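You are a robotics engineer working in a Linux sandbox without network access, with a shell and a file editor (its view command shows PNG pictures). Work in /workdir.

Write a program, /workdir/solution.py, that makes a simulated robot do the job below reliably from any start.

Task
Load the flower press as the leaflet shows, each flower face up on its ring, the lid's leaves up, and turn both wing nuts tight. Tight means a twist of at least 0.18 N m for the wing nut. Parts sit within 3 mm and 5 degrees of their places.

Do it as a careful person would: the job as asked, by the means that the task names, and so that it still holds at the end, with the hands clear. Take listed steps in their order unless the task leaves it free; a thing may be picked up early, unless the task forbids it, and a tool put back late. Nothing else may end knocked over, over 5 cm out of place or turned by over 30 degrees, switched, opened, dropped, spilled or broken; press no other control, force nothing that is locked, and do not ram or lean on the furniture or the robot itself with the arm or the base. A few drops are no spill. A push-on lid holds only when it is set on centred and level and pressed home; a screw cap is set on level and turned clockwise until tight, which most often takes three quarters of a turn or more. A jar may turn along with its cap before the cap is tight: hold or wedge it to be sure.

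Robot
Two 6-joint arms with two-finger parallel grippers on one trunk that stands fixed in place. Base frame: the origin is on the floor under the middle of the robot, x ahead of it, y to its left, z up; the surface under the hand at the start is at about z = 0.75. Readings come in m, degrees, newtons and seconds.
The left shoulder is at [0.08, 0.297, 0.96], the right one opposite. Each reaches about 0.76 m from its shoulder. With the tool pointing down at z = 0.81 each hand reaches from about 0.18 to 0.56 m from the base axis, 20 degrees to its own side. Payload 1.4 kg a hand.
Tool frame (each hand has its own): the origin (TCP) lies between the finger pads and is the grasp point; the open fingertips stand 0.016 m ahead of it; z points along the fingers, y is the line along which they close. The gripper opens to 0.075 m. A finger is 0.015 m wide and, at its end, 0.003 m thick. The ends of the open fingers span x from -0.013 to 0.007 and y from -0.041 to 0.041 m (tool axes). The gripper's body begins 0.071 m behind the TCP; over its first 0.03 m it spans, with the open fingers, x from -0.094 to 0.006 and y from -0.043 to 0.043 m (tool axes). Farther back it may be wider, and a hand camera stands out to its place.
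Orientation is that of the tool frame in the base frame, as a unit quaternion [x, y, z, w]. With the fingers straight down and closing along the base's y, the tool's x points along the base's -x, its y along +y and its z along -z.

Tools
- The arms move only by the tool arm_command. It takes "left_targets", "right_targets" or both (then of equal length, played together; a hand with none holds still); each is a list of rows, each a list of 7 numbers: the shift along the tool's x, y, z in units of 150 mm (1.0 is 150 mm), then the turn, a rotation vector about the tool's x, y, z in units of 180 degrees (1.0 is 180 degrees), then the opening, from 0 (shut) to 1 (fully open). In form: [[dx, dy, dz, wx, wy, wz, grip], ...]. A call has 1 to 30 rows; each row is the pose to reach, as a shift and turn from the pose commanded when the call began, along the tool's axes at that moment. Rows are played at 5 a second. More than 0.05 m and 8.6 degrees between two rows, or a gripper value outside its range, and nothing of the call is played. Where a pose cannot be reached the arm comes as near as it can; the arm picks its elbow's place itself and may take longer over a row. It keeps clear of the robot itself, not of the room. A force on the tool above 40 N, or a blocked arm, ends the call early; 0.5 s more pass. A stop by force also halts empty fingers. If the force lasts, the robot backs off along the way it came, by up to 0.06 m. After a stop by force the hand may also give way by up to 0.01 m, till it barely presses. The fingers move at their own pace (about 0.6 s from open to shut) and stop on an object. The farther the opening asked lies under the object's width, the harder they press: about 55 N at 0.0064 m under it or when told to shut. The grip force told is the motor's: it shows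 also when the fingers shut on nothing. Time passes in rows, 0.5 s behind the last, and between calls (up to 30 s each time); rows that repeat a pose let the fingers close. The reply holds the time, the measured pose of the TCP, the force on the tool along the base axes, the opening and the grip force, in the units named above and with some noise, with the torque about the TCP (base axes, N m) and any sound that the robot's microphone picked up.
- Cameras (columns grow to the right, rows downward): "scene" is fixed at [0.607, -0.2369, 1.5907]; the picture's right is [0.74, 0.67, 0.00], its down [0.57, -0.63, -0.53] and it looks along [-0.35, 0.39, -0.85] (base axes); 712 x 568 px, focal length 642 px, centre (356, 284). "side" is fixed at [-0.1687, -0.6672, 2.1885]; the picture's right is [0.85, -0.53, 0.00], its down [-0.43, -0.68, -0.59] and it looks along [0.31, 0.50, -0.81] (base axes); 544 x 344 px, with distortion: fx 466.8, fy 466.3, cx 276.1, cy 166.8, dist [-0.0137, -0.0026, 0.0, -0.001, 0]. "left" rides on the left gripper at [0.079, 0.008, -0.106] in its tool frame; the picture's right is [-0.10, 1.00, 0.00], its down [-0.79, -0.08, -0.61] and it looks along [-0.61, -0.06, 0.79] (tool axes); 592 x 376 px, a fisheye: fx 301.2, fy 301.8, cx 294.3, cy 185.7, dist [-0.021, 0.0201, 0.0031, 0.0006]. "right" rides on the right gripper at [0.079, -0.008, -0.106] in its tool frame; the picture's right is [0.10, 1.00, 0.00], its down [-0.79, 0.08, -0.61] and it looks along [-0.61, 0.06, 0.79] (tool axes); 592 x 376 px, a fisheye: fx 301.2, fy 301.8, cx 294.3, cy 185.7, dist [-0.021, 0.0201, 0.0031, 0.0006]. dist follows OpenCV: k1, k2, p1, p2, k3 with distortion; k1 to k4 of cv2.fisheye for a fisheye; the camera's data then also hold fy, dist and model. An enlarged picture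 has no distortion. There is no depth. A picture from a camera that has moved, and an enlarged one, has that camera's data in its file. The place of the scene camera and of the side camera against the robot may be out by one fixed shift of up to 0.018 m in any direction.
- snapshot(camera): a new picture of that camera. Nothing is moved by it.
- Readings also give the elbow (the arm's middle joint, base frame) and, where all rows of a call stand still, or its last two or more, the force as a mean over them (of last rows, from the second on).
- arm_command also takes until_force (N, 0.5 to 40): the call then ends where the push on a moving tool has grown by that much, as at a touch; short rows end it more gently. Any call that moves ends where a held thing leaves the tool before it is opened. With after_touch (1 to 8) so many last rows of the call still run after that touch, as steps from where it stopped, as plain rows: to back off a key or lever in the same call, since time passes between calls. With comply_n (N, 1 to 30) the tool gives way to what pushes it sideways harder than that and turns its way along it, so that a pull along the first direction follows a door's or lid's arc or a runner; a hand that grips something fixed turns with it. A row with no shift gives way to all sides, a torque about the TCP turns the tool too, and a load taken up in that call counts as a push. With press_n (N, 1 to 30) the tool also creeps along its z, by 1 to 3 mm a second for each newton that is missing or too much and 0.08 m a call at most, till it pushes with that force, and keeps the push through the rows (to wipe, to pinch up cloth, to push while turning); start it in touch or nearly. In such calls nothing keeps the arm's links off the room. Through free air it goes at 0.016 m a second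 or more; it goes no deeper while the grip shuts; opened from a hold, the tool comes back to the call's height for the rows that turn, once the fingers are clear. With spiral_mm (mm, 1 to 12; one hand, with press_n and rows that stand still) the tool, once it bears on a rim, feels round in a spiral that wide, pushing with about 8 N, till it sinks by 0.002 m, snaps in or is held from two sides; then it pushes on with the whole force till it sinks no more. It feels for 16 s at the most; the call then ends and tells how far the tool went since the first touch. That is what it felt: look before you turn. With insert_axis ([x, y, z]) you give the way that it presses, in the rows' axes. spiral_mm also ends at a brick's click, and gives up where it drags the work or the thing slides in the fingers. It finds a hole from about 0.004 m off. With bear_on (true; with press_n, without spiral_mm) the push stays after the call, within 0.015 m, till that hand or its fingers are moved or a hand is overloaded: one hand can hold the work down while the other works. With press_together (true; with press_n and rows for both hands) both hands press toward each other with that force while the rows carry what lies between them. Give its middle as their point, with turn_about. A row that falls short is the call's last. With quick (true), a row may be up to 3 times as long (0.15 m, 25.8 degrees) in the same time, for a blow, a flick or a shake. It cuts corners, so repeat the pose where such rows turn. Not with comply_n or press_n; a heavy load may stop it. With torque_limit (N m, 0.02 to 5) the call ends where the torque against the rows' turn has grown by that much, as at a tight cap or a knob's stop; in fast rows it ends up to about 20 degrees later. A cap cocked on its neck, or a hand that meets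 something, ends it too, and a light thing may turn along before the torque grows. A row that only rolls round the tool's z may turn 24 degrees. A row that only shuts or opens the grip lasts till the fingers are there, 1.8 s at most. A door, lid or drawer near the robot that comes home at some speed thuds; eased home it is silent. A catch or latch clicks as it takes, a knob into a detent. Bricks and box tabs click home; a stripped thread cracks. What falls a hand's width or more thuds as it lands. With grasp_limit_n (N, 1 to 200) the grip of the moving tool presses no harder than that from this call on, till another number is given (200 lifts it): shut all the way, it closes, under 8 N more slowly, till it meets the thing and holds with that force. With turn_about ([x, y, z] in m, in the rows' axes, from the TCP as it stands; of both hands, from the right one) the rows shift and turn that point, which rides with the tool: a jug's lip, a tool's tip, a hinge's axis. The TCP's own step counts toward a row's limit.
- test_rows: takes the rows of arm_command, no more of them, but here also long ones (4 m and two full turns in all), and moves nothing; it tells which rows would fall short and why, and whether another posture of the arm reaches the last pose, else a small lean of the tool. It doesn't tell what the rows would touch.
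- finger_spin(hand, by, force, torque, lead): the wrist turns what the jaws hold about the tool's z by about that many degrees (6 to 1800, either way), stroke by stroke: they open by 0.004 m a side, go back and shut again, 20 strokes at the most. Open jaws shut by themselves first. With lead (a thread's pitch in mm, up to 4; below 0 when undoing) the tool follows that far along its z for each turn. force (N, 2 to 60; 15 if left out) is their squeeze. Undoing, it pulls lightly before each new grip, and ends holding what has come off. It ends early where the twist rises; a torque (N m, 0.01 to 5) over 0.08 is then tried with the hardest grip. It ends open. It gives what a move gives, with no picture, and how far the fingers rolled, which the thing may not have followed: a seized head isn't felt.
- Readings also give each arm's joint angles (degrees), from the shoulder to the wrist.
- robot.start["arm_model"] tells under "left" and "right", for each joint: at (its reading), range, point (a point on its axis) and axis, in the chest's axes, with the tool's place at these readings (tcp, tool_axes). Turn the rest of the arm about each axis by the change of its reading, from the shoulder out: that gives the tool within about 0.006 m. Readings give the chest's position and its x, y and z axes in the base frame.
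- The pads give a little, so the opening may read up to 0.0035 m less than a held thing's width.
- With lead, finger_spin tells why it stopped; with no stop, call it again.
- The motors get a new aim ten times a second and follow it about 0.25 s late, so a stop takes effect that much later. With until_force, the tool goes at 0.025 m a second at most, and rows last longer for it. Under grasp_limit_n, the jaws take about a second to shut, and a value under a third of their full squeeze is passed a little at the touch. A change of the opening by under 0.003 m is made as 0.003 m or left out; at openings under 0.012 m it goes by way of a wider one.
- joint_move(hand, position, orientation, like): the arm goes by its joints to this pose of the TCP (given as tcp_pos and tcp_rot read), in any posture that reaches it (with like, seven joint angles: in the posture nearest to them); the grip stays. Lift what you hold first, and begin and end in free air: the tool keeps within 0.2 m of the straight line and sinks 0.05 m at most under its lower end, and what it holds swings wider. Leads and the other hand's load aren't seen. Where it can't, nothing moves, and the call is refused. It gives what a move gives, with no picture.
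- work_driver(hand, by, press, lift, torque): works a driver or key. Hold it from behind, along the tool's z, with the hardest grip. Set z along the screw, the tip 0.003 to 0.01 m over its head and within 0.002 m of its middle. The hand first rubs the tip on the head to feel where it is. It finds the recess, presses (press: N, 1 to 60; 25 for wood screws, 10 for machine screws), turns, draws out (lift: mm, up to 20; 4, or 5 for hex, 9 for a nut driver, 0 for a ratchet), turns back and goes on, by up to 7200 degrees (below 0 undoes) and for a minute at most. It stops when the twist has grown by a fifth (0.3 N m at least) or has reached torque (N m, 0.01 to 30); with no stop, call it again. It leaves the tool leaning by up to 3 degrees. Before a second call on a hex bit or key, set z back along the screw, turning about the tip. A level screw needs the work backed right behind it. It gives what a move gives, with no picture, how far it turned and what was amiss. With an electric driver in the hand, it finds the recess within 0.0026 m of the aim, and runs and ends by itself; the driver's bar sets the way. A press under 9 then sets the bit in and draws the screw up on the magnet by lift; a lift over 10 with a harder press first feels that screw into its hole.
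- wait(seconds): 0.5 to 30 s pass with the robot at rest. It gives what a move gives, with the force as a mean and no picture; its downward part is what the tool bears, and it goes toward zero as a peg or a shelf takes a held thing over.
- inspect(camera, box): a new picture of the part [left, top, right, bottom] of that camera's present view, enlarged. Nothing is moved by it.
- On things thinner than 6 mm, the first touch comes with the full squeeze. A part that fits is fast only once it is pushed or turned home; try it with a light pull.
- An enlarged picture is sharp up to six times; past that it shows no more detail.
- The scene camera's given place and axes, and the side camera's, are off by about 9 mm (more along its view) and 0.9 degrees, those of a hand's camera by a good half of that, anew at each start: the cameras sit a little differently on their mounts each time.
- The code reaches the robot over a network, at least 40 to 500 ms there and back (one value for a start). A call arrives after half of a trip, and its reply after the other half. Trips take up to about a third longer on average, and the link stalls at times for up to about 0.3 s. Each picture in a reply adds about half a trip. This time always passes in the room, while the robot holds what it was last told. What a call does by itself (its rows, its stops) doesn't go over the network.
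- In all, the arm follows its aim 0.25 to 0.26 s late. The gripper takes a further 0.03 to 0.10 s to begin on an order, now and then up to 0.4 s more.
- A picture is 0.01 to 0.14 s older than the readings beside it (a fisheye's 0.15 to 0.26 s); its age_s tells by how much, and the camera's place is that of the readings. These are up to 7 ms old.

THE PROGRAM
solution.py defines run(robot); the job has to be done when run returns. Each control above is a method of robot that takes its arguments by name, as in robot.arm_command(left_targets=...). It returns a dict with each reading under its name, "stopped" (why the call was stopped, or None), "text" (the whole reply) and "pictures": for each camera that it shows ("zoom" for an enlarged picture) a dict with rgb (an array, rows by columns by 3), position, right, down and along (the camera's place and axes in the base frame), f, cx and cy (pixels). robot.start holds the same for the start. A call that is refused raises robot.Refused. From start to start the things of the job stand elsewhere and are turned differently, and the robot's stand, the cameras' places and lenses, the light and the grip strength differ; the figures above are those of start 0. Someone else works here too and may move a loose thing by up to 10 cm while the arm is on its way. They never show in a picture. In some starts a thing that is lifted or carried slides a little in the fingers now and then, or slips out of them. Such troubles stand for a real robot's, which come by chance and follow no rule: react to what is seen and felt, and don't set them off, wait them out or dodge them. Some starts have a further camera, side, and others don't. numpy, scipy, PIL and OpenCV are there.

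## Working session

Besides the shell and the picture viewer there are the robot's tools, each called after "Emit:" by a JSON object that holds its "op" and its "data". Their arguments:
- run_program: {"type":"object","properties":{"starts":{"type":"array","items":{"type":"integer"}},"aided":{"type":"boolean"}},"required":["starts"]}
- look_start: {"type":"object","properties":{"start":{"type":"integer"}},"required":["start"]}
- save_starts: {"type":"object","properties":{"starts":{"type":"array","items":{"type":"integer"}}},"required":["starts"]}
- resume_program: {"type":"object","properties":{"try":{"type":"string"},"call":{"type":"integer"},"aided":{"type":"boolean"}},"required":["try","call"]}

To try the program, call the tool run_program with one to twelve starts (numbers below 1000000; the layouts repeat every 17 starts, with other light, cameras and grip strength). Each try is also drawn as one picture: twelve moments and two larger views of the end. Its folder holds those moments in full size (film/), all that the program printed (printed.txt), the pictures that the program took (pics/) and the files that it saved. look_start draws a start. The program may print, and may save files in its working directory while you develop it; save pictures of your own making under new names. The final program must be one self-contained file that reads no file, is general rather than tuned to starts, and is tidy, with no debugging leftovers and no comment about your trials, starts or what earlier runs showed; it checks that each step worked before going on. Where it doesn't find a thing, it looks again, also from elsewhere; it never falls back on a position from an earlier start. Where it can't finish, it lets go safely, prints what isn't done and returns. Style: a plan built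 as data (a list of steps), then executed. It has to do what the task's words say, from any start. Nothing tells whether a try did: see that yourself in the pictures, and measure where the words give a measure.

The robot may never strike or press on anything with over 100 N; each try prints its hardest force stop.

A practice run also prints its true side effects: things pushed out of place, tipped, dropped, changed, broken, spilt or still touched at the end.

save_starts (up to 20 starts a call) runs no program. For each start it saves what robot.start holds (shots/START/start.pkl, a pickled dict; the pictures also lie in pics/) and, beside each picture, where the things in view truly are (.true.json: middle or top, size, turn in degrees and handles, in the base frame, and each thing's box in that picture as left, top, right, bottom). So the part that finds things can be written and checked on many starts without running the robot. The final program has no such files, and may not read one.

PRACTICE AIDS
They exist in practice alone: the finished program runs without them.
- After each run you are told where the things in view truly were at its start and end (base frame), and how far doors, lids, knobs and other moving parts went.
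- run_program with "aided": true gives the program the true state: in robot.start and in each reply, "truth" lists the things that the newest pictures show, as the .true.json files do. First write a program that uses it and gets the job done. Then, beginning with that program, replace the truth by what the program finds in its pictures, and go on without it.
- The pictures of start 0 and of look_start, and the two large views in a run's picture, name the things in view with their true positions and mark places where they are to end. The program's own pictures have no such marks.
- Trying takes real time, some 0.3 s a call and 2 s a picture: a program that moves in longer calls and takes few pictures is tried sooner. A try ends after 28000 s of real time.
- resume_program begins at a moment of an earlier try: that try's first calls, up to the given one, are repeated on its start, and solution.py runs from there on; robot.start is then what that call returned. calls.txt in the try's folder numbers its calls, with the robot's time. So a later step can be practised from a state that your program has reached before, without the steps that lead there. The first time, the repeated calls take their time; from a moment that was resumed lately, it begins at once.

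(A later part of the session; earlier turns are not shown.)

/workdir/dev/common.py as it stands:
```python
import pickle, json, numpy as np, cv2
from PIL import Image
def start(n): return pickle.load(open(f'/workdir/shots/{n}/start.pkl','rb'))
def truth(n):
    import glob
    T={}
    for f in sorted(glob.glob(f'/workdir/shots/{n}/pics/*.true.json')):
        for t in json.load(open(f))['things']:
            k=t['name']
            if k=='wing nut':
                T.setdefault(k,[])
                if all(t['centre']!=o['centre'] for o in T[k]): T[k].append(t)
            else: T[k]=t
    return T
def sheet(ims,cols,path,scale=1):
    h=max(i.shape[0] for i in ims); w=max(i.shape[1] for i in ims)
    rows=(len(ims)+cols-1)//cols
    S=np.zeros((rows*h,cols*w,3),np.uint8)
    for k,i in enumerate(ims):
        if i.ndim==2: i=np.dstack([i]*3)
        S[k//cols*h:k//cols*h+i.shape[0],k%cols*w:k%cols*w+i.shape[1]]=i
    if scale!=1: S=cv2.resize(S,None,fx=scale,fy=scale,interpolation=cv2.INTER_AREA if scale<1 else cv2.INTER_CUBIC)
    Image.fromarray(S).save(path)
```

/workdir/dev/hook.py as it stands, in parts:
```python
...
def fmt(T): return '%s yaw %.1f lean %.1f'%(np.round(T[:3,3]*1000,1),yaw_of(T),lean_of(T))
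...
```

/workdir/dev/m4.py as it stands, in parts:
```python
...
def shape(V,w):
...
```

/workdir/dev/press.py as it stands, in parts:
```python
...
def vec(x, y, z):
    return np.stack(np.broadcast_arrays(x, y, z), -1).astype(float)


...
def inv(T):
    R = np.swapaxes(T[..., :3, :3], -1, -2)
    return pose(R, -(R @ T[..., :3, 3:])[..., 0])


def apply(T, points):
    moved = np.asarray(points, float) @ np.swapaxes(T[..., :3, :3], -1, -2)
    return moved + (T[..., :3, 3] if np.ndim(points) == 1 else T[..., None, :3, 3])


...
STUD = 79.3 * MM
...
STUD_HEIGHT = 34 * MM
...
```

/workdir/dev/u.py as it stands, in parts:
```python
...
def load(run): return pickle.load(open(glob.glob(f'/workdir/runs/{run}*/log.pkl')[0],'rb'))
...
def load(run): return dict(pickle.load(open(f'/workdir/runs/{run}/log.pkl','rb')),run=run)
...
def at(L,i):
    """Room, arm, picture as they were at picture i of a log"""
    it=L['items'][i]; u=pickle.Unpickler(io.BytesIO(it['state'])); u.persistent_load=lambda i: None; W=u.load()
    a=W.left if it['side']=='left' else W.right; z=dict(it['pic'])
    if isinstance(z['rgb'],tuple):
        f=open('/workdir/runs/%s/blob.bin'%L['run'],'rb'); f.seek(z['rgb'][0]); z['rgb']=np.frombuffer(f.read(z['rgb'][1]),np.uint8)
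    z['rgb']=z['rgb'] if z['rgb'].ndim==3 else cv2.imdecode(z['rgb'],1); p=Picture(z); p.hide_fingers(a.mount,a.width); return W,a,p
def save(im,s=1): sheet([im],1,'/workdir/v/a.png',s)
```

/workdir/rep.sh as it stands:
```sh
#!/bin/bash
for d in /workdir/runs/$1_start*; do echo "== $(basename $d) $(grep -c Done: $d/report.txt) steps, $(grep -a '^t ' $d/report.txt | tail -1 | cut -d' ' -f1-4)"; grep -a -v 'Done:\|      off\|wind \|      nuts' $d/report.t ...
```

Emit:
{"op": "run_program", "data": {"starts": [69,70,72,73,80,81,82,83], "aided": true}}

```text
start 69: the program ran to its end; ended at 442 s after 245 calls; force stops 0; side effects: none; picture: runs/036_start69/film.png
truly, at the start (base frame, m): press base middle [0.45, -0.007, 0.784], turned -128.0 degrees; white blotting pad middle [0.391, 0.196, 0.777], turned -90.0 degrees; green blotting pad middle [0.486, 0.196, 0.777], turned -90.0 degrees; press lid middle [0.581, 0.195, 0.781], turned -90.0 degrees; pink cosmos middle [0.572, -0.31, 0.781], turned -90.0 degrees; yellow daisy middle [0.422, -0.309, 0.781], turned -90.0 degrees; purple aster middle [0.497, -0.309, 0.781], turned -90.0 degrees; wing nut middle [0.601, 0.022, 0.764], turned -103.0 degrees; wing nut middle [0.48, -0.185, 0.764], turned 135.0 degrees; drying stand middle [0.497, -0.309, 0.769], turned -90.0 degrees; blue project board middle [0.479, -0.039, 0.754], turned -90.0 degrees; statice sprig middle [0.591, 0.449, 0.793], turned 180.0 degrees; small cotton boll middle [0.587, 0.459, 0.788], turned 180.0 degrees; bunny tail middle [0.604, 0.473, 0.799], turned 180.0 degrees; seed head middle [0.606, 0.446, 0.794], turned 180.0 degrees; cotton boll middle [0.598, 0.487, 0.791], turned 180.0 degrees
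truly, at the end (base frame, m): press base middle [0.36, -0.03, 0.784], turned -90.0 degrees; white blotting pad middle [0.359, -0.03, 0.777], turned -90.0 degrees; green blotting pad middle [0.359, -0.03, 0.786], turned -90.0 degrees; press lid middle [0.359, -0.029, 0.795], turned -90.0 degrees; pink cosmos middle [0.358, 0.015, 0.782], turned -89.0 degrees; yellow daisy middle [0.359, -0.029, 0.782], turned -92.0 degrees; purple aster middle [0.36, -0.074, 0.782], turned -89.0 degrees; wing nut middle [0.527, 0.056, 0.769], turned 136.0 degrees; wing nut middle [0.49, -0.204, 0.769], turned 170.0 degrees; blue project board middle [0.479, -0.039, 0.754], turned -90.0 degrees; drying stand middle [0.497, -0.309, 0.769], turned -90.0 degrees; flower press leaflet middle [0.765, -0.05, 0.883], turned -90.0 degrees; slatted rest middle [0.486, 0.196, 0.767], turned -90.0 degrees; statice sprig middle [0.591, 0.449, 0.793], turned 180.0 degrees; small cotton boll middle [0.587, 0.459, 0.788], turned 180.0 degrees; seed head middle [0.606, 0.446, 0.794], turned 180.0 degrees
steps 12 cpu 54

start 70: the program ran to its end; ended at 427 s after 244 calls; force stops 0; side effects: none; picture: runs/036_start70/film.png
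truly, at the start (base frame, m): press base middle [0.508, 0.015, 0.784], turned -180.0 degrees; white blotting pad middle [0.318, 0.328, 0.777], turned -89.0 degrees; green blotting pad middle [0.413, 0.33, 0.777], turned -89.0 degrees; press lid middle [0.508, 0.332, 0.781], turned -89.0 degrees; pink cosmos middle [0.513, -0.173, 0.781], turned -89.0 degrees; yellow daisy middle [0.363, -0.176, 0.781], turned -89.0 degrees; purple aster middle [0.438, -0.174, 0.781], turned -89.0 degrees; wing nut middle [0.595, 0.199, 0.755], turned 88.0 degrees; wing nut middle [0.432, 0.104, 0.764], turned 165.0 degrees; blue project board middle [0.412, 0.095, 0.754], turned -89.0 degrees; drying stand middle [0.438, -0.174, 0.769], turned -89.0 degrees; slatted rest middle [0.413, 0.33, 0.767], turned -89.0 degrees; flower press leaflet middle [0.715, 0.05, 0.883], turned -90.0 degrees
truly, at the end (base frame, m): press base middle [0.318, 0.003, 0.784], turned 91.0 degrees; white blotting pad middle [0.318, 0.003, 0.777], turned -89.0 degrees; green blotting pad middle [0.318, 0.003, 0.786], turned -89.0 degrees; press lid middle [0.318, 0.003, 0.795], turned -89.0 degrees; pink cosmos middle [0.319, -0.042, 0.782], turned -91.0 degrees; yellow daisy middle [0.318, 0.003, 0.782], turned -90.0 degrees; purple aster middle [0.318, 0.047, 0.782], turned -91.0 degrees; wing nut middle [0.522, 0.085, 0.769], turned 167.0 degrees; wing nut middle [0.416, 0.078, 0.769], turned 59.0 degrees; blue project board middle [0.412, 0.095, 0.754], turned -89.0 degrees; slatted rest middle [0.413, 0.33, 0.767], turned -89.0 degrees; flower press leaflet middle [0.715, 0.05, 0.883], turned -90.0 degrees; drying stand middle [0.438, -0.174, 0.769], turned -89.0 degrees; label sheet middle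 [0.712, 0.464, 0.758], turned 179.0 degrees; seed head middle [0.556, 0.546, 0.794], turned 180.0 degrees; statice sprig middle [0.541, 0.549, 0.793], turned 180.0 degrees
steps 12 cpu 43

start 72: the program ran to its end; ended at 578 s after 261 calls; force stops 0; side effects: none; picture: runs/036_start72/film.png
truly, at the start (base frame, m): press base middle [0.401, -0.023, 0.784], turned 37.0 degrees; white blotting pad middle [0.373, 0.29, 0.777], turned -89.0 degrees; green blotting pad middle [0.468, 0.292, 0.777], turned -89.0 degrees; press lid middle [0.562, 0.293, 0.781], turned -89.0 degrees; pink cosmos middle [0.566, -0.212, 0.781], turned -89.0 degrees; yellow daisy middle [0.416, -0.214, 0.781], turned -89.0 degrees; purple aster middle [0.491, -0.213, 0.781], turned -89.0 degrees; wing nut middle [0.333, -0.172, 0.764], turned -73.0 degrees; wing nut middle [0.542, -0.128, 0.764], turned -152.0 degrees; drying stand middle [0.491, -0.213, 0.769], turned -89.0 degrees; blue project board middle [0.466, 0.057, 0.754], turned -89.0 degrees; slatted rest middle [0.467, 0.292, 0.767], turned -89.0 degrees
truly, at the end (base frame, m): press base middle [0.348, 0.005, 0.784], turned -89.0 degrees; white blotting pad middle [0.347, 0.005, 0.777], turned -89.0 degrees; green blotting pad middle [0.347, 0.005, 0.786], turned -89.0 degrees; press lid middle [0.348, 0.006, 0.795], turned -89.0 degrees; pink cosmos middle [0.346, 0.049, 0.782], turned -90.0 degrees; yellow daisy middle [0.348, 0.003, 0.782], turned -92.0 degrees; purple aster middle [0.347, -0.04, 0.782], turned -94.0 degrees; wing nut middle [0.513, -0.096, 0.769], turned 44.0 degrees; wing nut middle [0.497, -0.008, 0.769], turned 163.0 degrees; blue project board middle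 [0.466, 0.057, 0.754], turned -89.0 degrees; drying stand middle [0.491, -0.213, 0.769], turned -89.0 degrees; flower press leaflet middle [0.757, -0.06, 0.883], turned -90.0 degrees; slatted rest middle [0.467, 0.292, 0.767], turned -89.0 degrees; statice sprig middle [0.591, 0.499, 0.793], turned 180.0 degrees; small cotton boll middle [0.587, 0.509, 0.788], turned 180.0 degrees; seed head middle [0.606, 0.496, 0.794], turned 180.0 degrees
steps 12 cpu 60

start 73: the program ran to its end; ended at 270 s after 142 calls; force stops 0; side effects: press daisy is still touched; picture: runs/036_start73/film.png
truly, at the start (base frame, m): press base middle [0.547, 0.033, 0.784], turned -22.0 degrees; white blotting pad middle [0.359, 0.367, 0.777], turned -88.0 degrees; green blotting pad middle [0.454, 0.369, 0.777], turned -88.0 degrees; press lid middle [0.549, 0.372, 0.781], turned -88.0 degrees; pink cosmos middle [0.559, -0.133, 0.781], turned -88.0 degrees; yellow daisy middle [0.409, -0.137, 0.781], turned -88.0 degrees; purple aster middle [0.484, -0.135, 0.781], turned -88.0 degrees; wing nut middle [0.479, 0.231, 0.764], turned 78.0 degrees; wing nut middle [0.332, 0.161, 0.764], turned 60.0 degrees; blue project board middle [0.456, 0.134, 0.754], turned -88.0 degrees; slatted rest middle [0.454, 0.369, 0.767], turned -88.0 degrees; drying stand middle [0.484, -0.135, 0.769], turned -88.0 degrees
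truly, at the end (base frame, m): press base middle [0.334, 0.01, 0.784], turned -87.0 degrees; white blotting pad middle [0.334, 0.01, 0.777], turned -87.0 degrees; green blotting pad middle [0.454, 0.369, 0.777], turned -88.0 degrees; press lid middle [0.549, 0.372, 0.781], turned -88.0 degrees; pink cosmos middle [0.333, 0.056, 0.782], turned -91.0 degrees; yellow daisy middle [0.24, -0.398, 0.968], turned -119.0 degrees; purple aster middle [0.484, -0.135, 0.781], turned -88.0 degrees; wing nut middle [0.479, 0.231, 0.764], turned 78.0 degrees; wing nut middle [0.332, 0.161, 0.764], turned 60.0 degrees; drying stand middle [0.484, -0.135, 0.769], turned -88.0 degrees; blue project board middle [0.456, 0.134, 0.754], turned -88.0 degrees; flower press leaflet middle [0.765, 0.05, 0.883], turned -90.0 degrees; slatted rest middle [0.454, 0.369, 0.767], turned -88.0 degrees
steps 5 cpu 42

start 80: the program ran to its end; ended at 418 s after 214 calls; force stops 0; side effects: none; picture: runs/036_start80/film.png
truly, at the start (base frame, m): press base middle [0.393, 0.052, 0.784], turned -2.0 degrees; white blotting pad middle [0.301, 0.309, 0.777], turned -86.0 degrees; green blotting pad middle [0.396, 0.317, 0.777], turned -86.0 degrees; press lid middle [0.49, 0.324, 0.781], turned -86.0 degrees; pink cosmos middle [0.524, -0.18, 0.781], turned -86.0 degrees; yellow daisy middle [0.374, -0.192, 0.781], turned -86.0 degrees; purple aster middle [0.449, -0.186, 0.781], turned -86.0 degrees; wing nut middle [0.234, 0.014, 0.76], turned -42.0 degrees; wing nut middle [0.595, 0.005, 0.757], turned -7.0 degrees; blue project board middle [0.408, 0.082, 0.754], turned -86.0 degrees; slatted rest middle [0.396, 0.317, 0.767], turned -86.0 degrees; drying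 stand middle [0.449, -0.186, 0.769], turned -86.0 degrees; flower press leaflet middle [0.715, 0.0, 0.883], turned -90.0 degrees
truly, at the end (base frame, m): press base middle [0.354, -0.002, 0.784], turned -90.0 degrees; white blotting pad middle [0.355, -0.001, 0.777], turned -90.0 degrees; green blotting pad middle [0.354, -0.001, 0.786], turned -90.0 degrees; press lid middle [0.354, -0.001, 0.795], turned -90.0 degrees; pink cosmos middle [0.354, 0.044, 0.782], turned -90.0 degrees; yellow daisy middle [0.354, -0.001, 0.782], turned -90.0 degrees; purple aster middle [0.355, -0.047, 0.782], turned -91.0 degrees; wing nut middle [0.234, 0.014, 0.76], turned -42.0 degrees; wing nut middle [0.595, 0.005, 0.757], turned -7.0 degrees; blue project board middle [0.408, 0.082, 0.754], turned -86.0 degrees; drying stand middle [0.449, -0.186, 0.769], turned -86.0 degrees; slatted rest middle [0.395, 0.317, 0.767], turned -86.0 degrees
steps 10 cpu 41

start 81: the program ran to its end; ended at 603 s after 306 calls; force stops 0; side effects: none; picture: runs/036_start81/film.png
truly, at the start (base frame, m): press base middle [0.469, -0.033, 0.784], turned 89.0 degrees; white blotting pad middle [0.324, 0.219, 0.777], turned -90.0 degrees; green blotting pad middle [0.419, 0.219, 0.777], turned -90.0 degrees; press lid middle [0.514, 0.219, 0.781], turned -90.0 degrees; pink cosmos middle [0.509, -0.286, 0.781], turned -90.0 degrees; yellow daisy middle [0.359, -0.286, 0.781], turned -90.0 degrees; purple aster middle [0.434, -0.286, 0.781], turned -90.0 degrees; wing nut middle [0.209, 0.07, 0.754], turned 60.0 degrees; wing nut middle [0.323, -0.033, 0.764], turned 86.0 degrees; drying stand middle [0.434, -0.286, 0.769], turned -90.0 degrees; blue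 project board middle [0.414, -0.016, 0.754], turned -90.0 degrees; slatted rest middle [0.419, 0.219, 0.767], turned -90.0 degrees; flower press leaflet middle [0.71, -0.06, 0.883], turned -90.0 degrees
truly, at the end (base frame, m): press base middle [0.432, 0.002, 0.784], turned 90.0 degrees; white blotting pad middle [0.432, 0.002, 0.777], turned -90.0 degrees; green blotting pad middle [0.432, 0.003, 0.786], turned -90.0 degrees; press lid middle [0.431, 0.003, 0.795], turned -90.0 degrees; pink cosmos middle [0.431, -0.041, 0.782], turned -90.0 degrees; yellow daisy middle [0.432, 0.002, 0.782], turned -91.0 degrees; purple aster middle [0.433, 0.046, 0.782], turned -90.0 degrees; wing nut middle [0.304, 0.033, 0.769], turned 178.0 degrees; wing nut middle [0.336, -0.018, 0.769], turned 32.0 degrees; blue project board middle [0.414, -0.016, 0.754], turned -90.0 degrees; slatted rest middle [0.419, 0.219, 0.767], turned -90.0 degrees; drying stand middle [0.434, -0.286, 0.769], turned -90.0 degrees; flower press leaflet middle [0.71, -0.06, 0.883], turned -90.0 degrees; statice sprig middle [0.541, 0.449, 0.793], turned 180.0 degrees; small cotton boll middle [0.537, 0.459, 0.788], turned 180.0 degrees; seed head middle [0.556, 0.446, 0.794], turned 180.0 degrees
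steps 12 cpu 84

start 82: the program ran to its end; ended at 503 s after 283 calls; force stops 0; side effects: none; picture: runs/036_start82/film.png
truly, at the start (base frame, m): press base middle [0.395, 0.028, 0.784], turned -17.0 degrees; white blotting pad middle [0.376, 0.24, 0.777], turned -88.0 degrees; green blotting pad middle [0.471, 0.243, 0.777], turned -88.0 degrees; press lid middle [0.566, 0.246, 0.781], turned -88.0 degrees; pink cosmos middle [0.575, -0.259, 0.781], turned -88.0 degrees; yellow daisy middle [0.425, -0.264, 0.781], turned -88.0 degrees; purple aster middle [0.5, -0.261, 0.781], turned -88.0 degrees; wing nut middle [0.423, -0.12, 0.764], turned -170.0 degrees; wing nut middle [0.614, 0.036, 0.764], turned 148.0 degrees; slatted rest middle [0.471, 0.243, 0.767], turned -88.0 degrees; small cotton boll middle [0.587, 0.459, 0.788], turned 180.0 degrees; statice sprig middle [0.591, 0.449, 0.793], turned 180.0 degrees; bunny tail middle [0.604, 0.473, 0.799], turned 180.0 degrees; cotton boll middle [0.598, 0.487, 0.791], turned 180.0 degrees; seed head middle [0.606, 0.446, 0.794], turned 180.0 degrees; straw flower middle [0.62, 0.454, 0.799], turned 180.0 degrees
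truly, at the end (base frame, m): press base middle [0.337, -0.007, 0.784], turned -87.0 degrees; white blotting pad middle [0.337, -0.007, 0.777], turned -87.0 degrees; green blotting pad middle [0.336, -0.007, 0.786], turned -87.0 degrees; press lid middle [0.336, -0.007, 0.795], turned 93.0 degrees; pink cosmos middle [0.336, 0.037, 0.782], turned -91.0 degrees; yellow daisy middle [0.337, -0.008, 0.782], turned -87.0 degrees; purple aster middle [0.339, -0.053, 0.782], turned -86.0 degrees; wing nut middle [0.466, -0.067, 0.769], turned -18.0 degrees; wing nut middle [0.441, 0.024, 0.769], turned 98.0 degrees; blue project board middle [0.472, 0.008, 0.754], turned -88.0 degrees; drying stand middle [0.5, -0.261, 0.769], turned -88.0 degrees; flower press leaflet middle [0.765, -0.05, 0.883], turned -90.0 degrees; slatted rest middle [0.471, 0.243, 0.767], turned -88.0 degrees; statice sprig middle [0.591, 0.449, 0.793], turned 180.0 degrees; small cotton boll middle [0.587, 0.459, 0.788], turned 180.0 degrees; seed head middle [0.606, 0.446, 0.794], turned 180.0 degrees
steps 12 cpu 63

start 83: the program ran to its end; ended at 1334 s after 571 calls; force stops 0; side effects: none; picture: runs/036_start83/film.png
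truly, at the start (base frame, m): press base middle [0.547, 0.121, 0.784], turned -50.0 degrees; white blotting pad middle [0.342, 0.338, 0.777], turned -86.0 degrees; green blotting pad middle [0.437, 0.345, 0.777], turned -86.0 degrees; press lid middle [0.532, 0.352, 0.781], turned -86.0 degrees; pink cosmos middle [0.565, -0.152, 0.781], turned -86.0 degrees; yellow daisy middle [0.415, -0.163, 0.781], turned -86.0 degrees; purple aster middle [0.49, -0.157, 0.781], turned -86.0 degrees; wing nut middle [0.593, -0.239, 0.759], turned 13.0 degrees; wing nut middle [0.438, 0.079, 0.764], turned 32.0 degrees; blue project board middle [0.45, 0.11, 0.754], turned -86.0 degrees; slatted rest middle [0.437, 0.345, 0.767], turned -86.0 degrees; drying stand middle [0.49, -0.157, 0.769], turned -86.0 degrees
truly, at the end (base frame, m): press base middle [0.332, 0.002, 0.784], turned -88.0 degrees; white blotting pad middle [0.331, 0.002, 0.777], turned -88.0 degrees; green blotting pad middle [0.331, 0.003, 0.786], turned -88.0 degrees; press lid middle [0.331, 0.003, 0.795], turned -88.0 degrees; pink cosmos middle [0.329, 0.045, 0.782], turned -93.0 degrees; yellow daisy middle [0.332, 0.002, 0.782], turned -88.0 degrees; purple aster middle [0.333, -0.043, 0.782], turned -94.0 degrees; wing nut middle [0.633, -0.324, 0.755], turned -62.0 degrees; wing nut middle [0.46, 0.055, 0.769], turned 61.0 degrees; blue project board middle [0.45, 0.11, 0.754], turned -86.0 degrees; drying stand middle [0.49, -0.157, 0.769], turned -86.0 degrees; slatted rest middle [0.437, 0.345, 0.767], turned -86.0 degrees; flower press leaflet middle [0.765, 0.05, 0.883], turned -90.0 degrees
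steps 12 cpu 430
```

```bash
cd /workdir; ./rep.sh 036 170
```

```text
== 036_start69 12 steps, t 441 c 245
      ring pink r seen [-0.5 -0. ] true [-0.9 -1. ] seat vs base [-0.3  0.1  0.3] tips 6.7 view [0.48 0.14]
      ring yell r seen [-0.8 -1.3] true [-1. -1.] seat vs base [ 0.4  0.7 -0.6] tips 1.1 view [-0.45 -0.29]
      ring yell r seen [-1.1 -0.8] true [-1. -1.] seat vs base [ 0.9  1.  -0.7] tips 4.7 view [-0.45 -0.27]
      ring yell r seen [-0.7 -0.4] true [0. 0.] seat vs base [ 2.   1.8 -0.5] tips 3.6 view [-0.45 -0.28]
      ring purp r seen [-0.8 -1. ] true [-0.1  0. ] seat vs base [ 1.7  1.5 -0.7] tips 1.1 view [-0.51 -0.15]
      ring purp r seen [1.2 1. ] true [1.9 2. ] seat vs base [ 0.7  1.  -0.6] tips 5.2 view [-0.49 -0.14]
      ring purp r seen [0.1 1.9] true [-0.1  2. ] seat vs base [ 0.3 -0.2 -0.5] tips 4.7 view [-0.49 -0.13]
      ring purp r seen [0.1 0. ] true [0.9 1. ] seat vs base [ 0.3 -0.7 -0.9] tips 5.1 view [-0.5  -0.14]
      ring pink r seen [-0.8 -0.7] true [-0.9 -1. ] seat vs base [-0.1 -0.1 -0.2] tips 62.6 view [ 0.23 -0.2 ]
      ring yell r seen [-0.3 -0.2] true [-1.  0.] seat vs base [-0.1 -0.1 -0.3] tips 62.7 view [-0.  -0.2]
      ring purp r seen [ 0.5 -0. ] true [0.9 1. ] seat vs base [-0.1 -0.1 -0.3] tips 62.8 view [-0.23 -0.2 ]
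      TRUE pink [-45.  -2.  -2.] t0 yellow [-1. -1. -2.] t0 purple [45.  0. -2.] t0 white blot [ 0. -1. -7.] t0 | yaw -90.0 -90
t 304 c 172 Trouble (put on the lid, leaves up): the lid is not where it was. [8 min]
== 036_start70 12 steps, t 426 c 244
      ring pink r seen [2.4 0.1] true [ 2.1 -1. ] seat vs base [-0.7  0.1  0.1] tips 2.7 view [0.49 0.3 ]
      ring pink r seen [-1.2  1.5] true [-1.9  0.8] seat vs base [-0.7 -1.3 -0. ] tips 3.3 view [0.48 0.31]
      ring pink r seen [-0.4  1.4] true [-0.9  0.8] seat vs base [-1.2 -3.1  0.4] tips 2.8 view [0.48 0.31]
      ring pink r seen [-0.4  0.2] true [-0.9 -0.2] seat vs base [-0.2 -3.2  0.2] tips 3.9 view [0.48 0.29]
      ring yell r seen [-1.2  1.2] true [-2.  1.] seat vs base [ 1.2 -0.8 -0. ] tips 0.5 view [0.49 0.32]
      ring yell r seen [ 0.6 -1.2] true [-1. -2.] seat vs base [ 0.6 -0.7  0.1] tips 4.9 view [0.49 0.31]
      ring yell r seen [1.  0.6] true [0. 0.] seat vs base [ 0.5 -1.3  0. ] tips 3.8 view [0.49 0.32]
      ring purp r seen [0.  1.6] true [0.9 2.2] seat vs base [ 0.4 -1.3 -0.2] tips 0.7 view [-0.32  0.5 ]
      ring purp r seen [-2.3 -0. ] true [-2.1 -0.7] seat vs base [ 1.1 -1.3  0.4] tips 2.6 view [-0.32  0.48]
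      ring purp r seen [-0.8 -1.6] true [-0.1 -1.8] seat vs base [ 1.5 -0.8 -0. ] tips 4.5 view [-0.31  0.48]
      ring purp r seen [-0.4 -0.7] true [-0.1 -0.8] seat vs base [ 1.6 -0.7  0.2] tips 5.5 view [-0.3   0.48]
      ring pink r seen [-0.8 -0.3] true [-0.9 -0.2] seat vs base [-0.  -1.1  0.6] tips 51.0 view [ 0.05 -0.  ]
      ring yell r seen [-0.2 -0. ] true [0. 0.] seat vs base [-0.  -1.3  0.6] tips 50.8 view [-0.18 -0.  ]
      ring purp r seen [-0.6 -1.3] true [-0.1 -0.8] seat vs base [ 0.  -1.4  0.5] tips 50.8 view [-0.39 -0.  ]
      TRUE pink [-45.   -0.2  -2. ] t0 yellow [ 0.  0. -2.] t0 purple [44.  -0.8 -2. ] t0 white blot [ 0.  0. -7.] t0 | yaw 91.0 91
== 036_start72 12 steps, t 577 c 261
t 106 c 35 Trouble (set the press within reach of both hands): the base has slipped out of the fingers. [3 min]
      ring pink r seen [0.3 0.7] true [-0.9  0. ] seat vs base [ 0.1 -0.7 -0.4] tips 4.6 view [0.43 0.3 ]
t 264 c 108 Trouble (lay the yellow flower on its ring): the yellow flower has slipped out of the fingers. [6 min]
      ring yell r seen [-1.6 -0.5] true [-2.  0.] seat vs base [ 1.3  0.7 -0.4] tips 1.8 view [-0.43 -0.31]
      ring yell r seen [0.8 0.1] true [1. 1.] seat vs base [ 1.1  0.6 -0.6] tips 6.6 view [-0.41 -0.29]
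      ring purp r seen [-2.   0.7] true [-1.1  1. ] seat vs base [ 1.9 -0.2 -0.8] tips 3.2 view [-0.44 -0.3 ]
      ring purp r seen [ 0.4 -1.9] true [ 0.9 -2.8] seat vs base [ 1.6  1.8 -0.5] tips 3.7 view [-0.42 -0.3 ]
      ring purp r seen [-0.1 -0.8] true [ 0.9 -0.8] seat vs base [ 1.2  3.1 -0.6] tips 4.6 view [-0.42 -0.29]
      ring pink r seen [ 0.1 -0. ] true [ 0.1 -0.2] seat vs base [ 0.  -0.1 -0.5] tips 60.5 view [ 0.22 -0.21]
      ring yell r seen [1.2 0.3] true [ 2. -0.] seat vs base [ 0.1 -0.  -0.5] tips 60.5 view [-0.01 -0.22]
      ring purp r seen [ 0.2 -0.8] true [ 0.9 -0.8] seat vs base [ 0.1 -0.  -0.3] tips 60.4 view [-0.23 -0.21]
      TRUE pink [-44.   -0.2  -2. ] t0 yellow [ 2. -0. -2.] t0 purple [45.  -0.8 -2. ] t0 white blot [-0.  0. -7.] t0 | yaw -89.0 -89
t 454 c 207 Trouble (put on the lid, leaves up): the lid has slipped out of the fingers. [11 min]
t 571 c 257 Trouble (stand the right wing nut up): the wing nut has slipped out of the fingers. [14 min]
== 036_start73 5 steps, t 270 c 142
      ring pink r seen [3.2 3.7] true [3.1 4. ] seat vs base [-0.8 -1.2 -0.8] tips 1.1 view [0.35 0.24]
      ring pink r seen [-2.   2.3] true [-1.9  0.8] seat vs base [ 1.2 -3.1  0.6] tips 1.9 view [0.32 0.23]
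      ring pink r seen [-0.4  2.7] true [-0.9  1.6] seat vs base [ 1.  -4.7  0.5] tips 5.7 view [0.33 0.22]
      ring pink r seen [-1.4  2. ] true [-1.8  2.4] seat vs base [ 1.6 -5.9  0.7] tips 3.0 view [0.33 0.22]
      ring pink r seen [-1.1 -0.8] true [-1.9  1.4] seat vs base [ 2.8 -4.4  0.8] tips 6.9 view [0.3  0.21]
t 235 c 125 Trouble (lay the yellow flower on its ring): the base is not where it was. [7 min]
t 246 c 130 Trouble (lay the yellow flower on its ring): the right arm has no clear way. [7 min]
t 252 c 132 Trouble (lay the yellow flower on its ring): the right arm has no clear way. [7 min]
t 256 c 134 Trouble (lay the yellow flower on its ring): the right arm has no clear way. [7 min]
t 259 c 136 Trouble (lay the yellow flower on its ring): the right arm has no clear way. [7 min]
t 263 c 138 Trouble (lay the yellow flower on its ring): the right arm has no clear way. [7 min]
t 266 c 140 Trouble (lay the yellow flower on its ring): the right arm has no clear way. [7 min]
t 270 c 142 Trouble (lay the yellow flower on its ring): the right arm has no clear way. [8 min]
GAVE UP lay the yellow flower on its ring
== 036_start80 10 steps, t 418 c 214
t 72 c 27 Trouble (set the press within reach of both hands): the base has slipped out of the fingers. [2 min]
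      ring pink r seen [-0.8 -0.1] true [-0.9  0. ] seat vs base [0.6 0.  0.4] tips 2.5 view [0.51 0.15]
      ring yell r seen [-0.6 -1.5] true [ 0. -1.] seat vs base [0.6 0.6 0.2] tips 1.7 view [-0.47 -0.29]
      ring yell r seen [-0.6 -0.8] true [ 0. -1.] seat vs base [1.8 1.6 0.2] tips 6.6 view [-0.46 -0.28]
      ring purp r seen [-1.2 -1.2] true [-1.1 -1. ] seat vs base [ 1.   0.8 -0.5] tips 0.9 view [-0.47 -0.29]
      ring purp r seen [0.7 0.4] true [1.9 0. ] seat vs base [ 0.3  0.9 -0.1] tips 4.2 view [-0.45 -0.27]
      ring pink r seen [-1.  -0.8] true [-0.9 -1. ] seat vs base [-0.3  0.4 -0. ] tips 68.3 view [ 0.24 -0.21]
      ring yell r seen [-0.2 -0.8] true [ 0. -1.] seat vs base [-0.2  0.4  0.2] tips 68.1 view [ 0.01 -0.22]
      ring purp r seen [1.2 0.7] true [1.9 0. ] seat vs base [-0.2  0.5  0.1] tips 68.3 view [-0.22 -0.21]
      TRUE pink [-46.   0.  -2.] t0 yellow [-1.  0. -2.] t0 purple [45.  1. -2.] t0 white blot [-1.  1. -7.] t0 | yaw -90.0 -90
t 370 c 191 Trouble (stand the left wing nut up): the left arm has fallen short of a pose. [9 min]
t 382 c 196 Trouble (stand the left wing nut up): the left arm has fallen short of a pose. [10 min]
t 389 c 199 Trouble (stand the left wing nut up): the left arm has fallen short of a pose. [10 min]
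t 396 c 202 Trouble (stand the left wing nut up): the left arm has fallen short of a pose. [10 min]
t 401 c 205 Trouble (stand the left wing nut up): the left arm has fallen short of a pose. [10 min]
t 407 c 208 Trouble (stand the left wing nut up): the left arm has fallen short of a pose. [10 min]
t 413 c 211 Trouble (stand the left wing nut up): the left arm has fallen short of a pose. [10 min]
t 418 c 214 Trouble (stand the left wing nut up): the left arm has fallen short of a pose. [10 min]
GAVE UP stand the left wing nut up
== 036_start81 13 steps, t 602 c 306
      ring pink r seen [0.8 0.2] true [0.1 0. ] seat vs base [-0.5 -1.   0.2] tips 0.4 view [0.54 0.2 ]
      ring yell r seen [0.4 1.4] true [0. 1.] seat vs base [ 0.2 -0.3  0.9] tips 1.0 view [0.46 0.34]
      ring yell r seen [0.1 0.7] true [0. 1.] seat vs base [-0.3 -1.   0.7] tips 4.7 view [0.45 0.33]
      ring purp r seen [1.6 1.2] true [0.9 1. ] seat vs base [-1.3 -1.7  0.1] tips 1.4 view [0.46 0.34]
      ring purp r seen [0.3 0. ] true [-0.1  0. ] seat vs base [-1.6 -1.7 -0.1] tips 3.9 view [0.45 0.33]
      ring pink l seen [ 1.6 -0.6] true [1.1 0. ] seat vs base [-0.8  0.   0.6] tips 4.1 view [ 0.21 -0.49]
      ring pink l seen [0.8 0.3] true [0.1 1. ] seat vs base [-2.   0.4  0.8] tips 3.6 view [ 0.21 -0.48]
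      ring pink r seen [0.8 1.1] true [0.1 1. ] seat vs base [-0.3 -0.8 -0. ] tips 62.7 view [0.12 0.25]
      ring yell r seen [-0.6  0.6] true [-1.  0.] seat vs base [-0.4 -0.6  0.1] tips 62.5 view [-0.12  0.26]
      ring purp r seen [-0.7 -0.1] true [-1.1 -1. ] seat vs base [-0.3 -0.5 -0.1] tips 62.7 view [-0.33  0.24]
      TRUE pink [-44.   1.  -2.] t0 yellow [-1.  0. -2.] t0 purple [43. -1. -2.] t0 white blot [ 0.  0. -7.] t0 | yaw 90.0 90
t 587 c 299 Trouble (stand the left wing nut up): the wing nut does not come to stand. [16 min]
== 036_start82 13 steps, t 503 c 283
      ring pink r seen [1.2 1.9] true [1.1 2. ] seat vs base [ 1.7 -1.   0.2] tips 1.1 view [0.33 0.24]
      ring pink r seen [-0.   3.5] true [-0.9  2.8] seat vs base [ 1.6 -4.2  0.6] tips 3.9 view [0.32 0.24]
      ring pink r seen [-0.9  2.7] true [-0.8  2.6] seat vs base [ 2.3 -6.7  0.5] tips 5.6 view [0.31 0.21]
      ring pink r seen [-0.1 -0.3] true [-0.9  1.4] seat vs base [ 3.5 -5.6  0.8] tips 2.6 view [0.29 0.21]
      ring yell r seen [-1.1 -0.7] true [-1.1 -0.9] seat vs base [-0.   0.2 -0.4] tips 4.7 view [-0.45 -0.3 ]
      ring yell r seen [-0.  -0.7] true [ 1.  -0.1] seat vs base [ 0.1  0.6 -0.5] tips 4.9 view [-0.44 -0.31]
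      ring purp r seen [-1.2 -1.1] true [-0.1 -0.3] seat vs base [ 1.1  1.2 -0.6] tips 1.2 view [-0.52 -0.18]
      ring purp r seen [1.1 1.1] true [2.  1.6] seat vs base [-0.2 -0.2 -0.7] tips 4.7 view [-0.5  -0.16]
      ring purp r seen [ 0.6 -0.1] true [1.  0.6] seat vs base [ 0.1 -0.5 -0.5] tips 4.0 view [-0.51 -0.17]
      ring pink r seen [-0.4  1.7] true [-0.8  2.4] seat vs base [-0.4 -0.1 -0.1] tips 65.8 view [ 0.22 -0.2 ]
      ring yell r seen [ 0.6 -0.3] true [-0.  0.] seat vs base [-0.4 -0.2  0.1] tips 65.7 view [-0.01 -0.21]
      ring purp r seen [ 0.9 -0. ] true [1.  0.6] seat vs base [-0.4 -0.4  0. ] tips 65.9 view [-0.24 -0.2 ]
      TRUE pink [-43.9   2.3  -2. ] t0 yellow [ 1.  -0.1 -2. ] t0 purple [46.1  0.6 -2. ] t0 white blot [ 1.  -0.1 -7. ] t0 | yaw -87.0 -86
== 036_start83 12 steps, t 1334 c 571
      ring pink r seen [0.5 2.4] true [0.1 2. ] seat vs base [-1.4 -2.2 -0. ] tips 0.9 view [0.33 0.24]
      ring pink r seen [-0.4  2.4] true [-0.9  1.8] seat vs base [ 0.1 -4.1  0.2] tips 3.0 view [0.31 0.24]
      ring pink r seen [-0.4  2. ] true [0.1 1.5] seat vs base [-0.  -6.   0.1] tips 4.7 view [0.31 0.23]
t 292 c 139 Trouble (lay the pink flower on its ring): the pink flower is not seen on its ring. [7 min]
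      ring pink l seen [0.8 0. ] true [ 2.  -1.5] seat vs base [-0.9 -0.6 -1.4] tips 2.9 view [-0.29  0.43]
      ring yell r seen [-0.1  0.3] true [0. 0.] seat vs base [-0.5 -0.9  0.1] tips 0.6 view [ 0.28 -0.46]
      ring purp r seen [ 0.4 -0.6] true [ 0.9 -0.6] seat vs base [ 0.1 -0.3 -0.2] tips 1.1 view [-0.46 -0.3 ]
      ring pink r seen [ 1.6 -0.4] true [ 2.  -1.5] seat vs base [0.4 0.1 0.2] tips 46.9 view [0.4 0. ]
      ring yell r seen [-0.2  1. ] true [0. 0.] seat vs base [0.4 0.1 0.4] tips 46.7 view [0.19 0.  ]
      ring purp r seen [ 1.2 -0.2] true [ 0.9 -0.6] seat vs base [0.4 0.  0.1] tips 47.0 view [-0.04  0.  ]
      TRUE pink [-42.1  -1.5  -2. ] t0 yellow [ 0.  0. -2.] t0 purple [45.  -0.6 -2. ] t0 white blot [ 0.  0. -7.] t0 | yaw -88.0 -88
t 506 c 255 Trouble (stand the right wing nut up): the wing nut is not where it was. [13 min]
t 733 c 344 Trouble (stand the right wing nut up): the wing nut is nowhere to be seen. [18 min]
t 987 c 438 Trouble (stand the right wing nut up): the wing nut is nowhere to be seen. [25 min]
t 1262 c 540 Trouble (stand the right wing nut up): the wing nut is nowhere to be seen. [32 min]
```

```bash
cd /workdir && awk '/MARK 4/,0' runs/036_start73/trace.txt | grep -av "seen 0.00" | cut -c1-220 | head -90
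```

```text
MARK 4 call 62
pic 20 call 65 t 143.9 right confirm take
   surprise 0.0 
   settle (0.0015,) [[0.8, 1.3, 2.6]] [ 0.37 -0.46 -0.05] F [-0.3  0.8  0. ]
   settle (0.002,) [[1.6, -0.0, 1.9], [0.2, -1.3, 0.3]] [ 0.01  0.03 -0.01] F [ 6.4  2.3 -2. ]
pic 21 call 72 t 157.4 right confirm lay_flower
   load pink flower w 29.4 [-2.04 -1.33  0.   -0.    0.    0.  ]
   fit base match 0.99 marked 1.00 seen 0.72 [ 0.28  0.1   1.85  0.2   0.15 -0.33]
   surprise 3.9 
   settle (0.0015,) [[0.5, 0.7, -2.4], [-0.3, 0.3, -2.5]] [0.02 0.15 0.24] F [-0.1 -1.4  2. ]
   settle (0.0006,) [[-0.8, 0.1, -6.8], [-0.5, -0.4, -6.4], [-0.8, 0.1, -6.5], [-0.6, -0.5, -6.1], [-1.9, 0.4, -6.3], [-0.9, -0.1, -6.1], [-1.6, -0.2, -6.1], [-1.6, 0.0, -6.0], [-2.3, 1.4, -4.1]] [ 0.41  1.1  -0.18] F [0
pic 22 call 85 t 176.1 right see_on_ring ring
      ring pink r seen [3.2 3.7] true [3.1 4. ] seat vs base [-0.8 -1.2 -0.8] tips 1.1 view [0.35 0.24]
   settle (0.002,) [] [0. 0. 0.] F [0.5 0.6 4.2]
   settle (0.0006,) [[-0.6, 1.0, 2.0], [0.1, 0.2, 3.4], [0.1, -0.4, 2.7], [0.2, -0.7, 2.2], [0.7, -0.5, 1.4]] [ 0.06 -0.15 -0.08] F [ 2.4  3.9 -1.5]
pic 23 call 94 t 188.5 right see_on_ring ring
      ring pink r seen [-2.   2.3] true [-1.9  0.8] seat vs base [ 1.2 -3.1  0.6] tips 1.9 view [0.32 0.23]
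   settle (0.002,) [] [0. 0. 0.] F [0.1 1.1 0.2]
   settle (0.0006,) [[-0.9, -1.6, 1.5], [-0.9, -1.3, 2.8], [-0.2, -0.4, -0.5]] [-0.05  0.31 -0.13] F [-0.1 -1.3 -0.2]
pic 24 call 101 t 198.0 right see_on_ring ring
      ring pink r seen [-0.4  2.7] true [-0.9  1.6] seat vs base [ 1.  -4.7  0.5] tips 5.7 view [0.33 0.22]
   settle (0.002,) [[0.2, 1.5, 0.9]] [ 0.02 -0.15  0.11] F [-1.7 -3.   1.3]
   settle (0.0006,) [[-0.4, -0.4, 0.7]] [-0.1   0.07  0.08] F [1.3 0.3 1. ]
pic 25 call 107 t 206.1 right see_on_ring ring
      ring pink r seen [-1.4  2. ] true [-1.8  2.4] seat vs base [ 1.6 -5.9  0.7] tips 3.0 view [0.33 0.22]
   settle (0.002,) [[0.7, -0.9, 0.2]] [-0.37  0.25 -0.04] F [0.7 1.3 1.6]
   settle (0.0006,) [] [ 0.25 -0.03  0.02] F [ 0.   0.3 -0.3]
pic 26 call 112 t 212.6 right see_on_ring ring
      ring pink r seen [-1.1 -0.8] true [-1.9  1.4] seat vs base [ 2.8 -4.4  0.8] tips 6.9 view [0.3  0.21]
t 215 c 113 Done: lay the pink flower on its ring. [6 min]
MARK 5 call 113
pic 27 call 115 t 218.3 right confirm take
   surprise 0.0 
   settle (0.0015,) [[3.0, 1.4, 4.7], [1.1, -0.3, 3.8], [-0.2, 0.6, 1.2]] [-0.04  0.05 -0.02] F [ 1.2  0.9 -0.7]
   settle (0.002,) [[1.8, -1.1, 2.9], [0.7, 0.4, 1.9], [0.7, -0.0, 0.9]] [ 0.27 -0.23  0.12] F [0.5 0.  0.3]
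pic 28 call 125 t 235.2 right confirm lay_flower
   load yellow flower w 29.4 [ 0.65 -0.95  0.    0.   -0.    0.  ]
   fit base match 0.56 marked 0.68 seen 0.82 [ 1.67 -3.74  0.3   0.1  -0.18  1.45]
   fit base match 0.55 marked 0.67 seen 0.82 [ 1.77 -3.74  0.22  0.04 -0.23  1.5 ]
t 235 c 125 Trouble (lay the yellow flower on its ring): the base is not where it was. [7 min]
pic 29 call 130 t 246.1 left scan locate
   fit board match 1.00 marked 1.00 seen 0.26 [-0.12 -0.12 -0.92  0.13  0.11 -0.08]
   surprise 2.0 
   fit base match 0.97 marked 0.95 seen 1.00 [ 1.05 -1.28  0.69  0.42  0.24  1.31]
   surprise 1.2 
t 246 c 130 Trouble (lay the yellow flower on its ring): the right arm has no clear way. [7 min]
t 252 c 132 Trouble (lay the yellow flower on its ring): the right arm has no clear way. [7 min]
t 256 c 134 Trouble (lay the yellow flower on its ring): the right arm has no clear way. [7 min]
t 259 c 136 Trouble (lay the yellow flower on its ring): the right arm has no clear way. [7 min]
t 263 c 138 Trouble (lay the yellow flower on its ring): the right arm has no clear way. [7 min]
t 266 c 140 Trouble (lay the yellow flower on its ring): the right arm has no clear way. [7 min]
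t 270 c 142 Trouble (lay the yellow flower on its ring): the right arm has no clear way. [8 min]
GAVE UP lay the yellow flower on its ring
```

```bash
cd /workdir/dev && cat > t44.py <<'EOF'
from u import *
import hook,sys
ims=[]; cache={}
for s in sys.argv[1:]:
    run,i=s.split(':'); i=int(i); run=run.replace('_','_start')
    if run not in cache: cache={run:load(run)}
    L=cache[run]; W,a,p=at(L,i); im=p.rgb.copy(); ims.append(cv2.resize(im,(592,round(592*im.shape[0]/im.shape[1]))))
    if W.base.known:
        T=inv(W.base.pose)@a.pose; print(s,L['items'][i]['tag'],'tool in base',fmt(T),'w %.1f'%(a.width*1000),'stud tips in tool',(apply(inv(T),vec([-STUD,STUD],0,STUD_HEIGHT))*1000).round(1).tolist())
sheet(ims,3 if len(ims)>4 else 2,'/workdir/v/a.png',0.7 if len(ims)>4 else .9)
EOF
grep -a "^pic" ../runs/036_start73/trace.txt | grep see_on_ring | head -3; python t44.py 036_73:{20,21,22,23}; rm -f trace.txt blob.bin
```

```text
pic 22 call 85 t 176.1 right see_on_ring ring
pic 23 call 94 t 188.5 right see_on_ring ring
pic 24 call 101 t 198.0 right see_on_ring ring
036_73:20 confirm tool in base [143.5 217.7  48.5] yaw 29.8 lean 169.8 w 44.2 stud tips in tool [[-299.3, 78.0, -39.3], [-163.9, 156.9, -15.0]]
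036_73:21 confirm tool in base [-45.3   0.8  47.6] yaw 28.0 lean 170.2 w 29.4 stud tips in tool [[-32.2, -15.3, 8.3], [105.7, 59.4, 31.7]]
036_73:22 see_on_ring tool in base [-44.5  -1.3  21.7] yaw 27.9 lean 169.6 w 37.8 stud tips in tool [[-27.4, -17.4, -17.6], [110.4, 56.8, 7.9]]
036_73:23 see_on_ring tool in base [-48.7  -3.2  23.8] yaw 27.9 lean 169.6 w 37.4 stud tips in tool [[-23.2, -17.2, -14.7], [114.6, 57.0, 10.6]]
```

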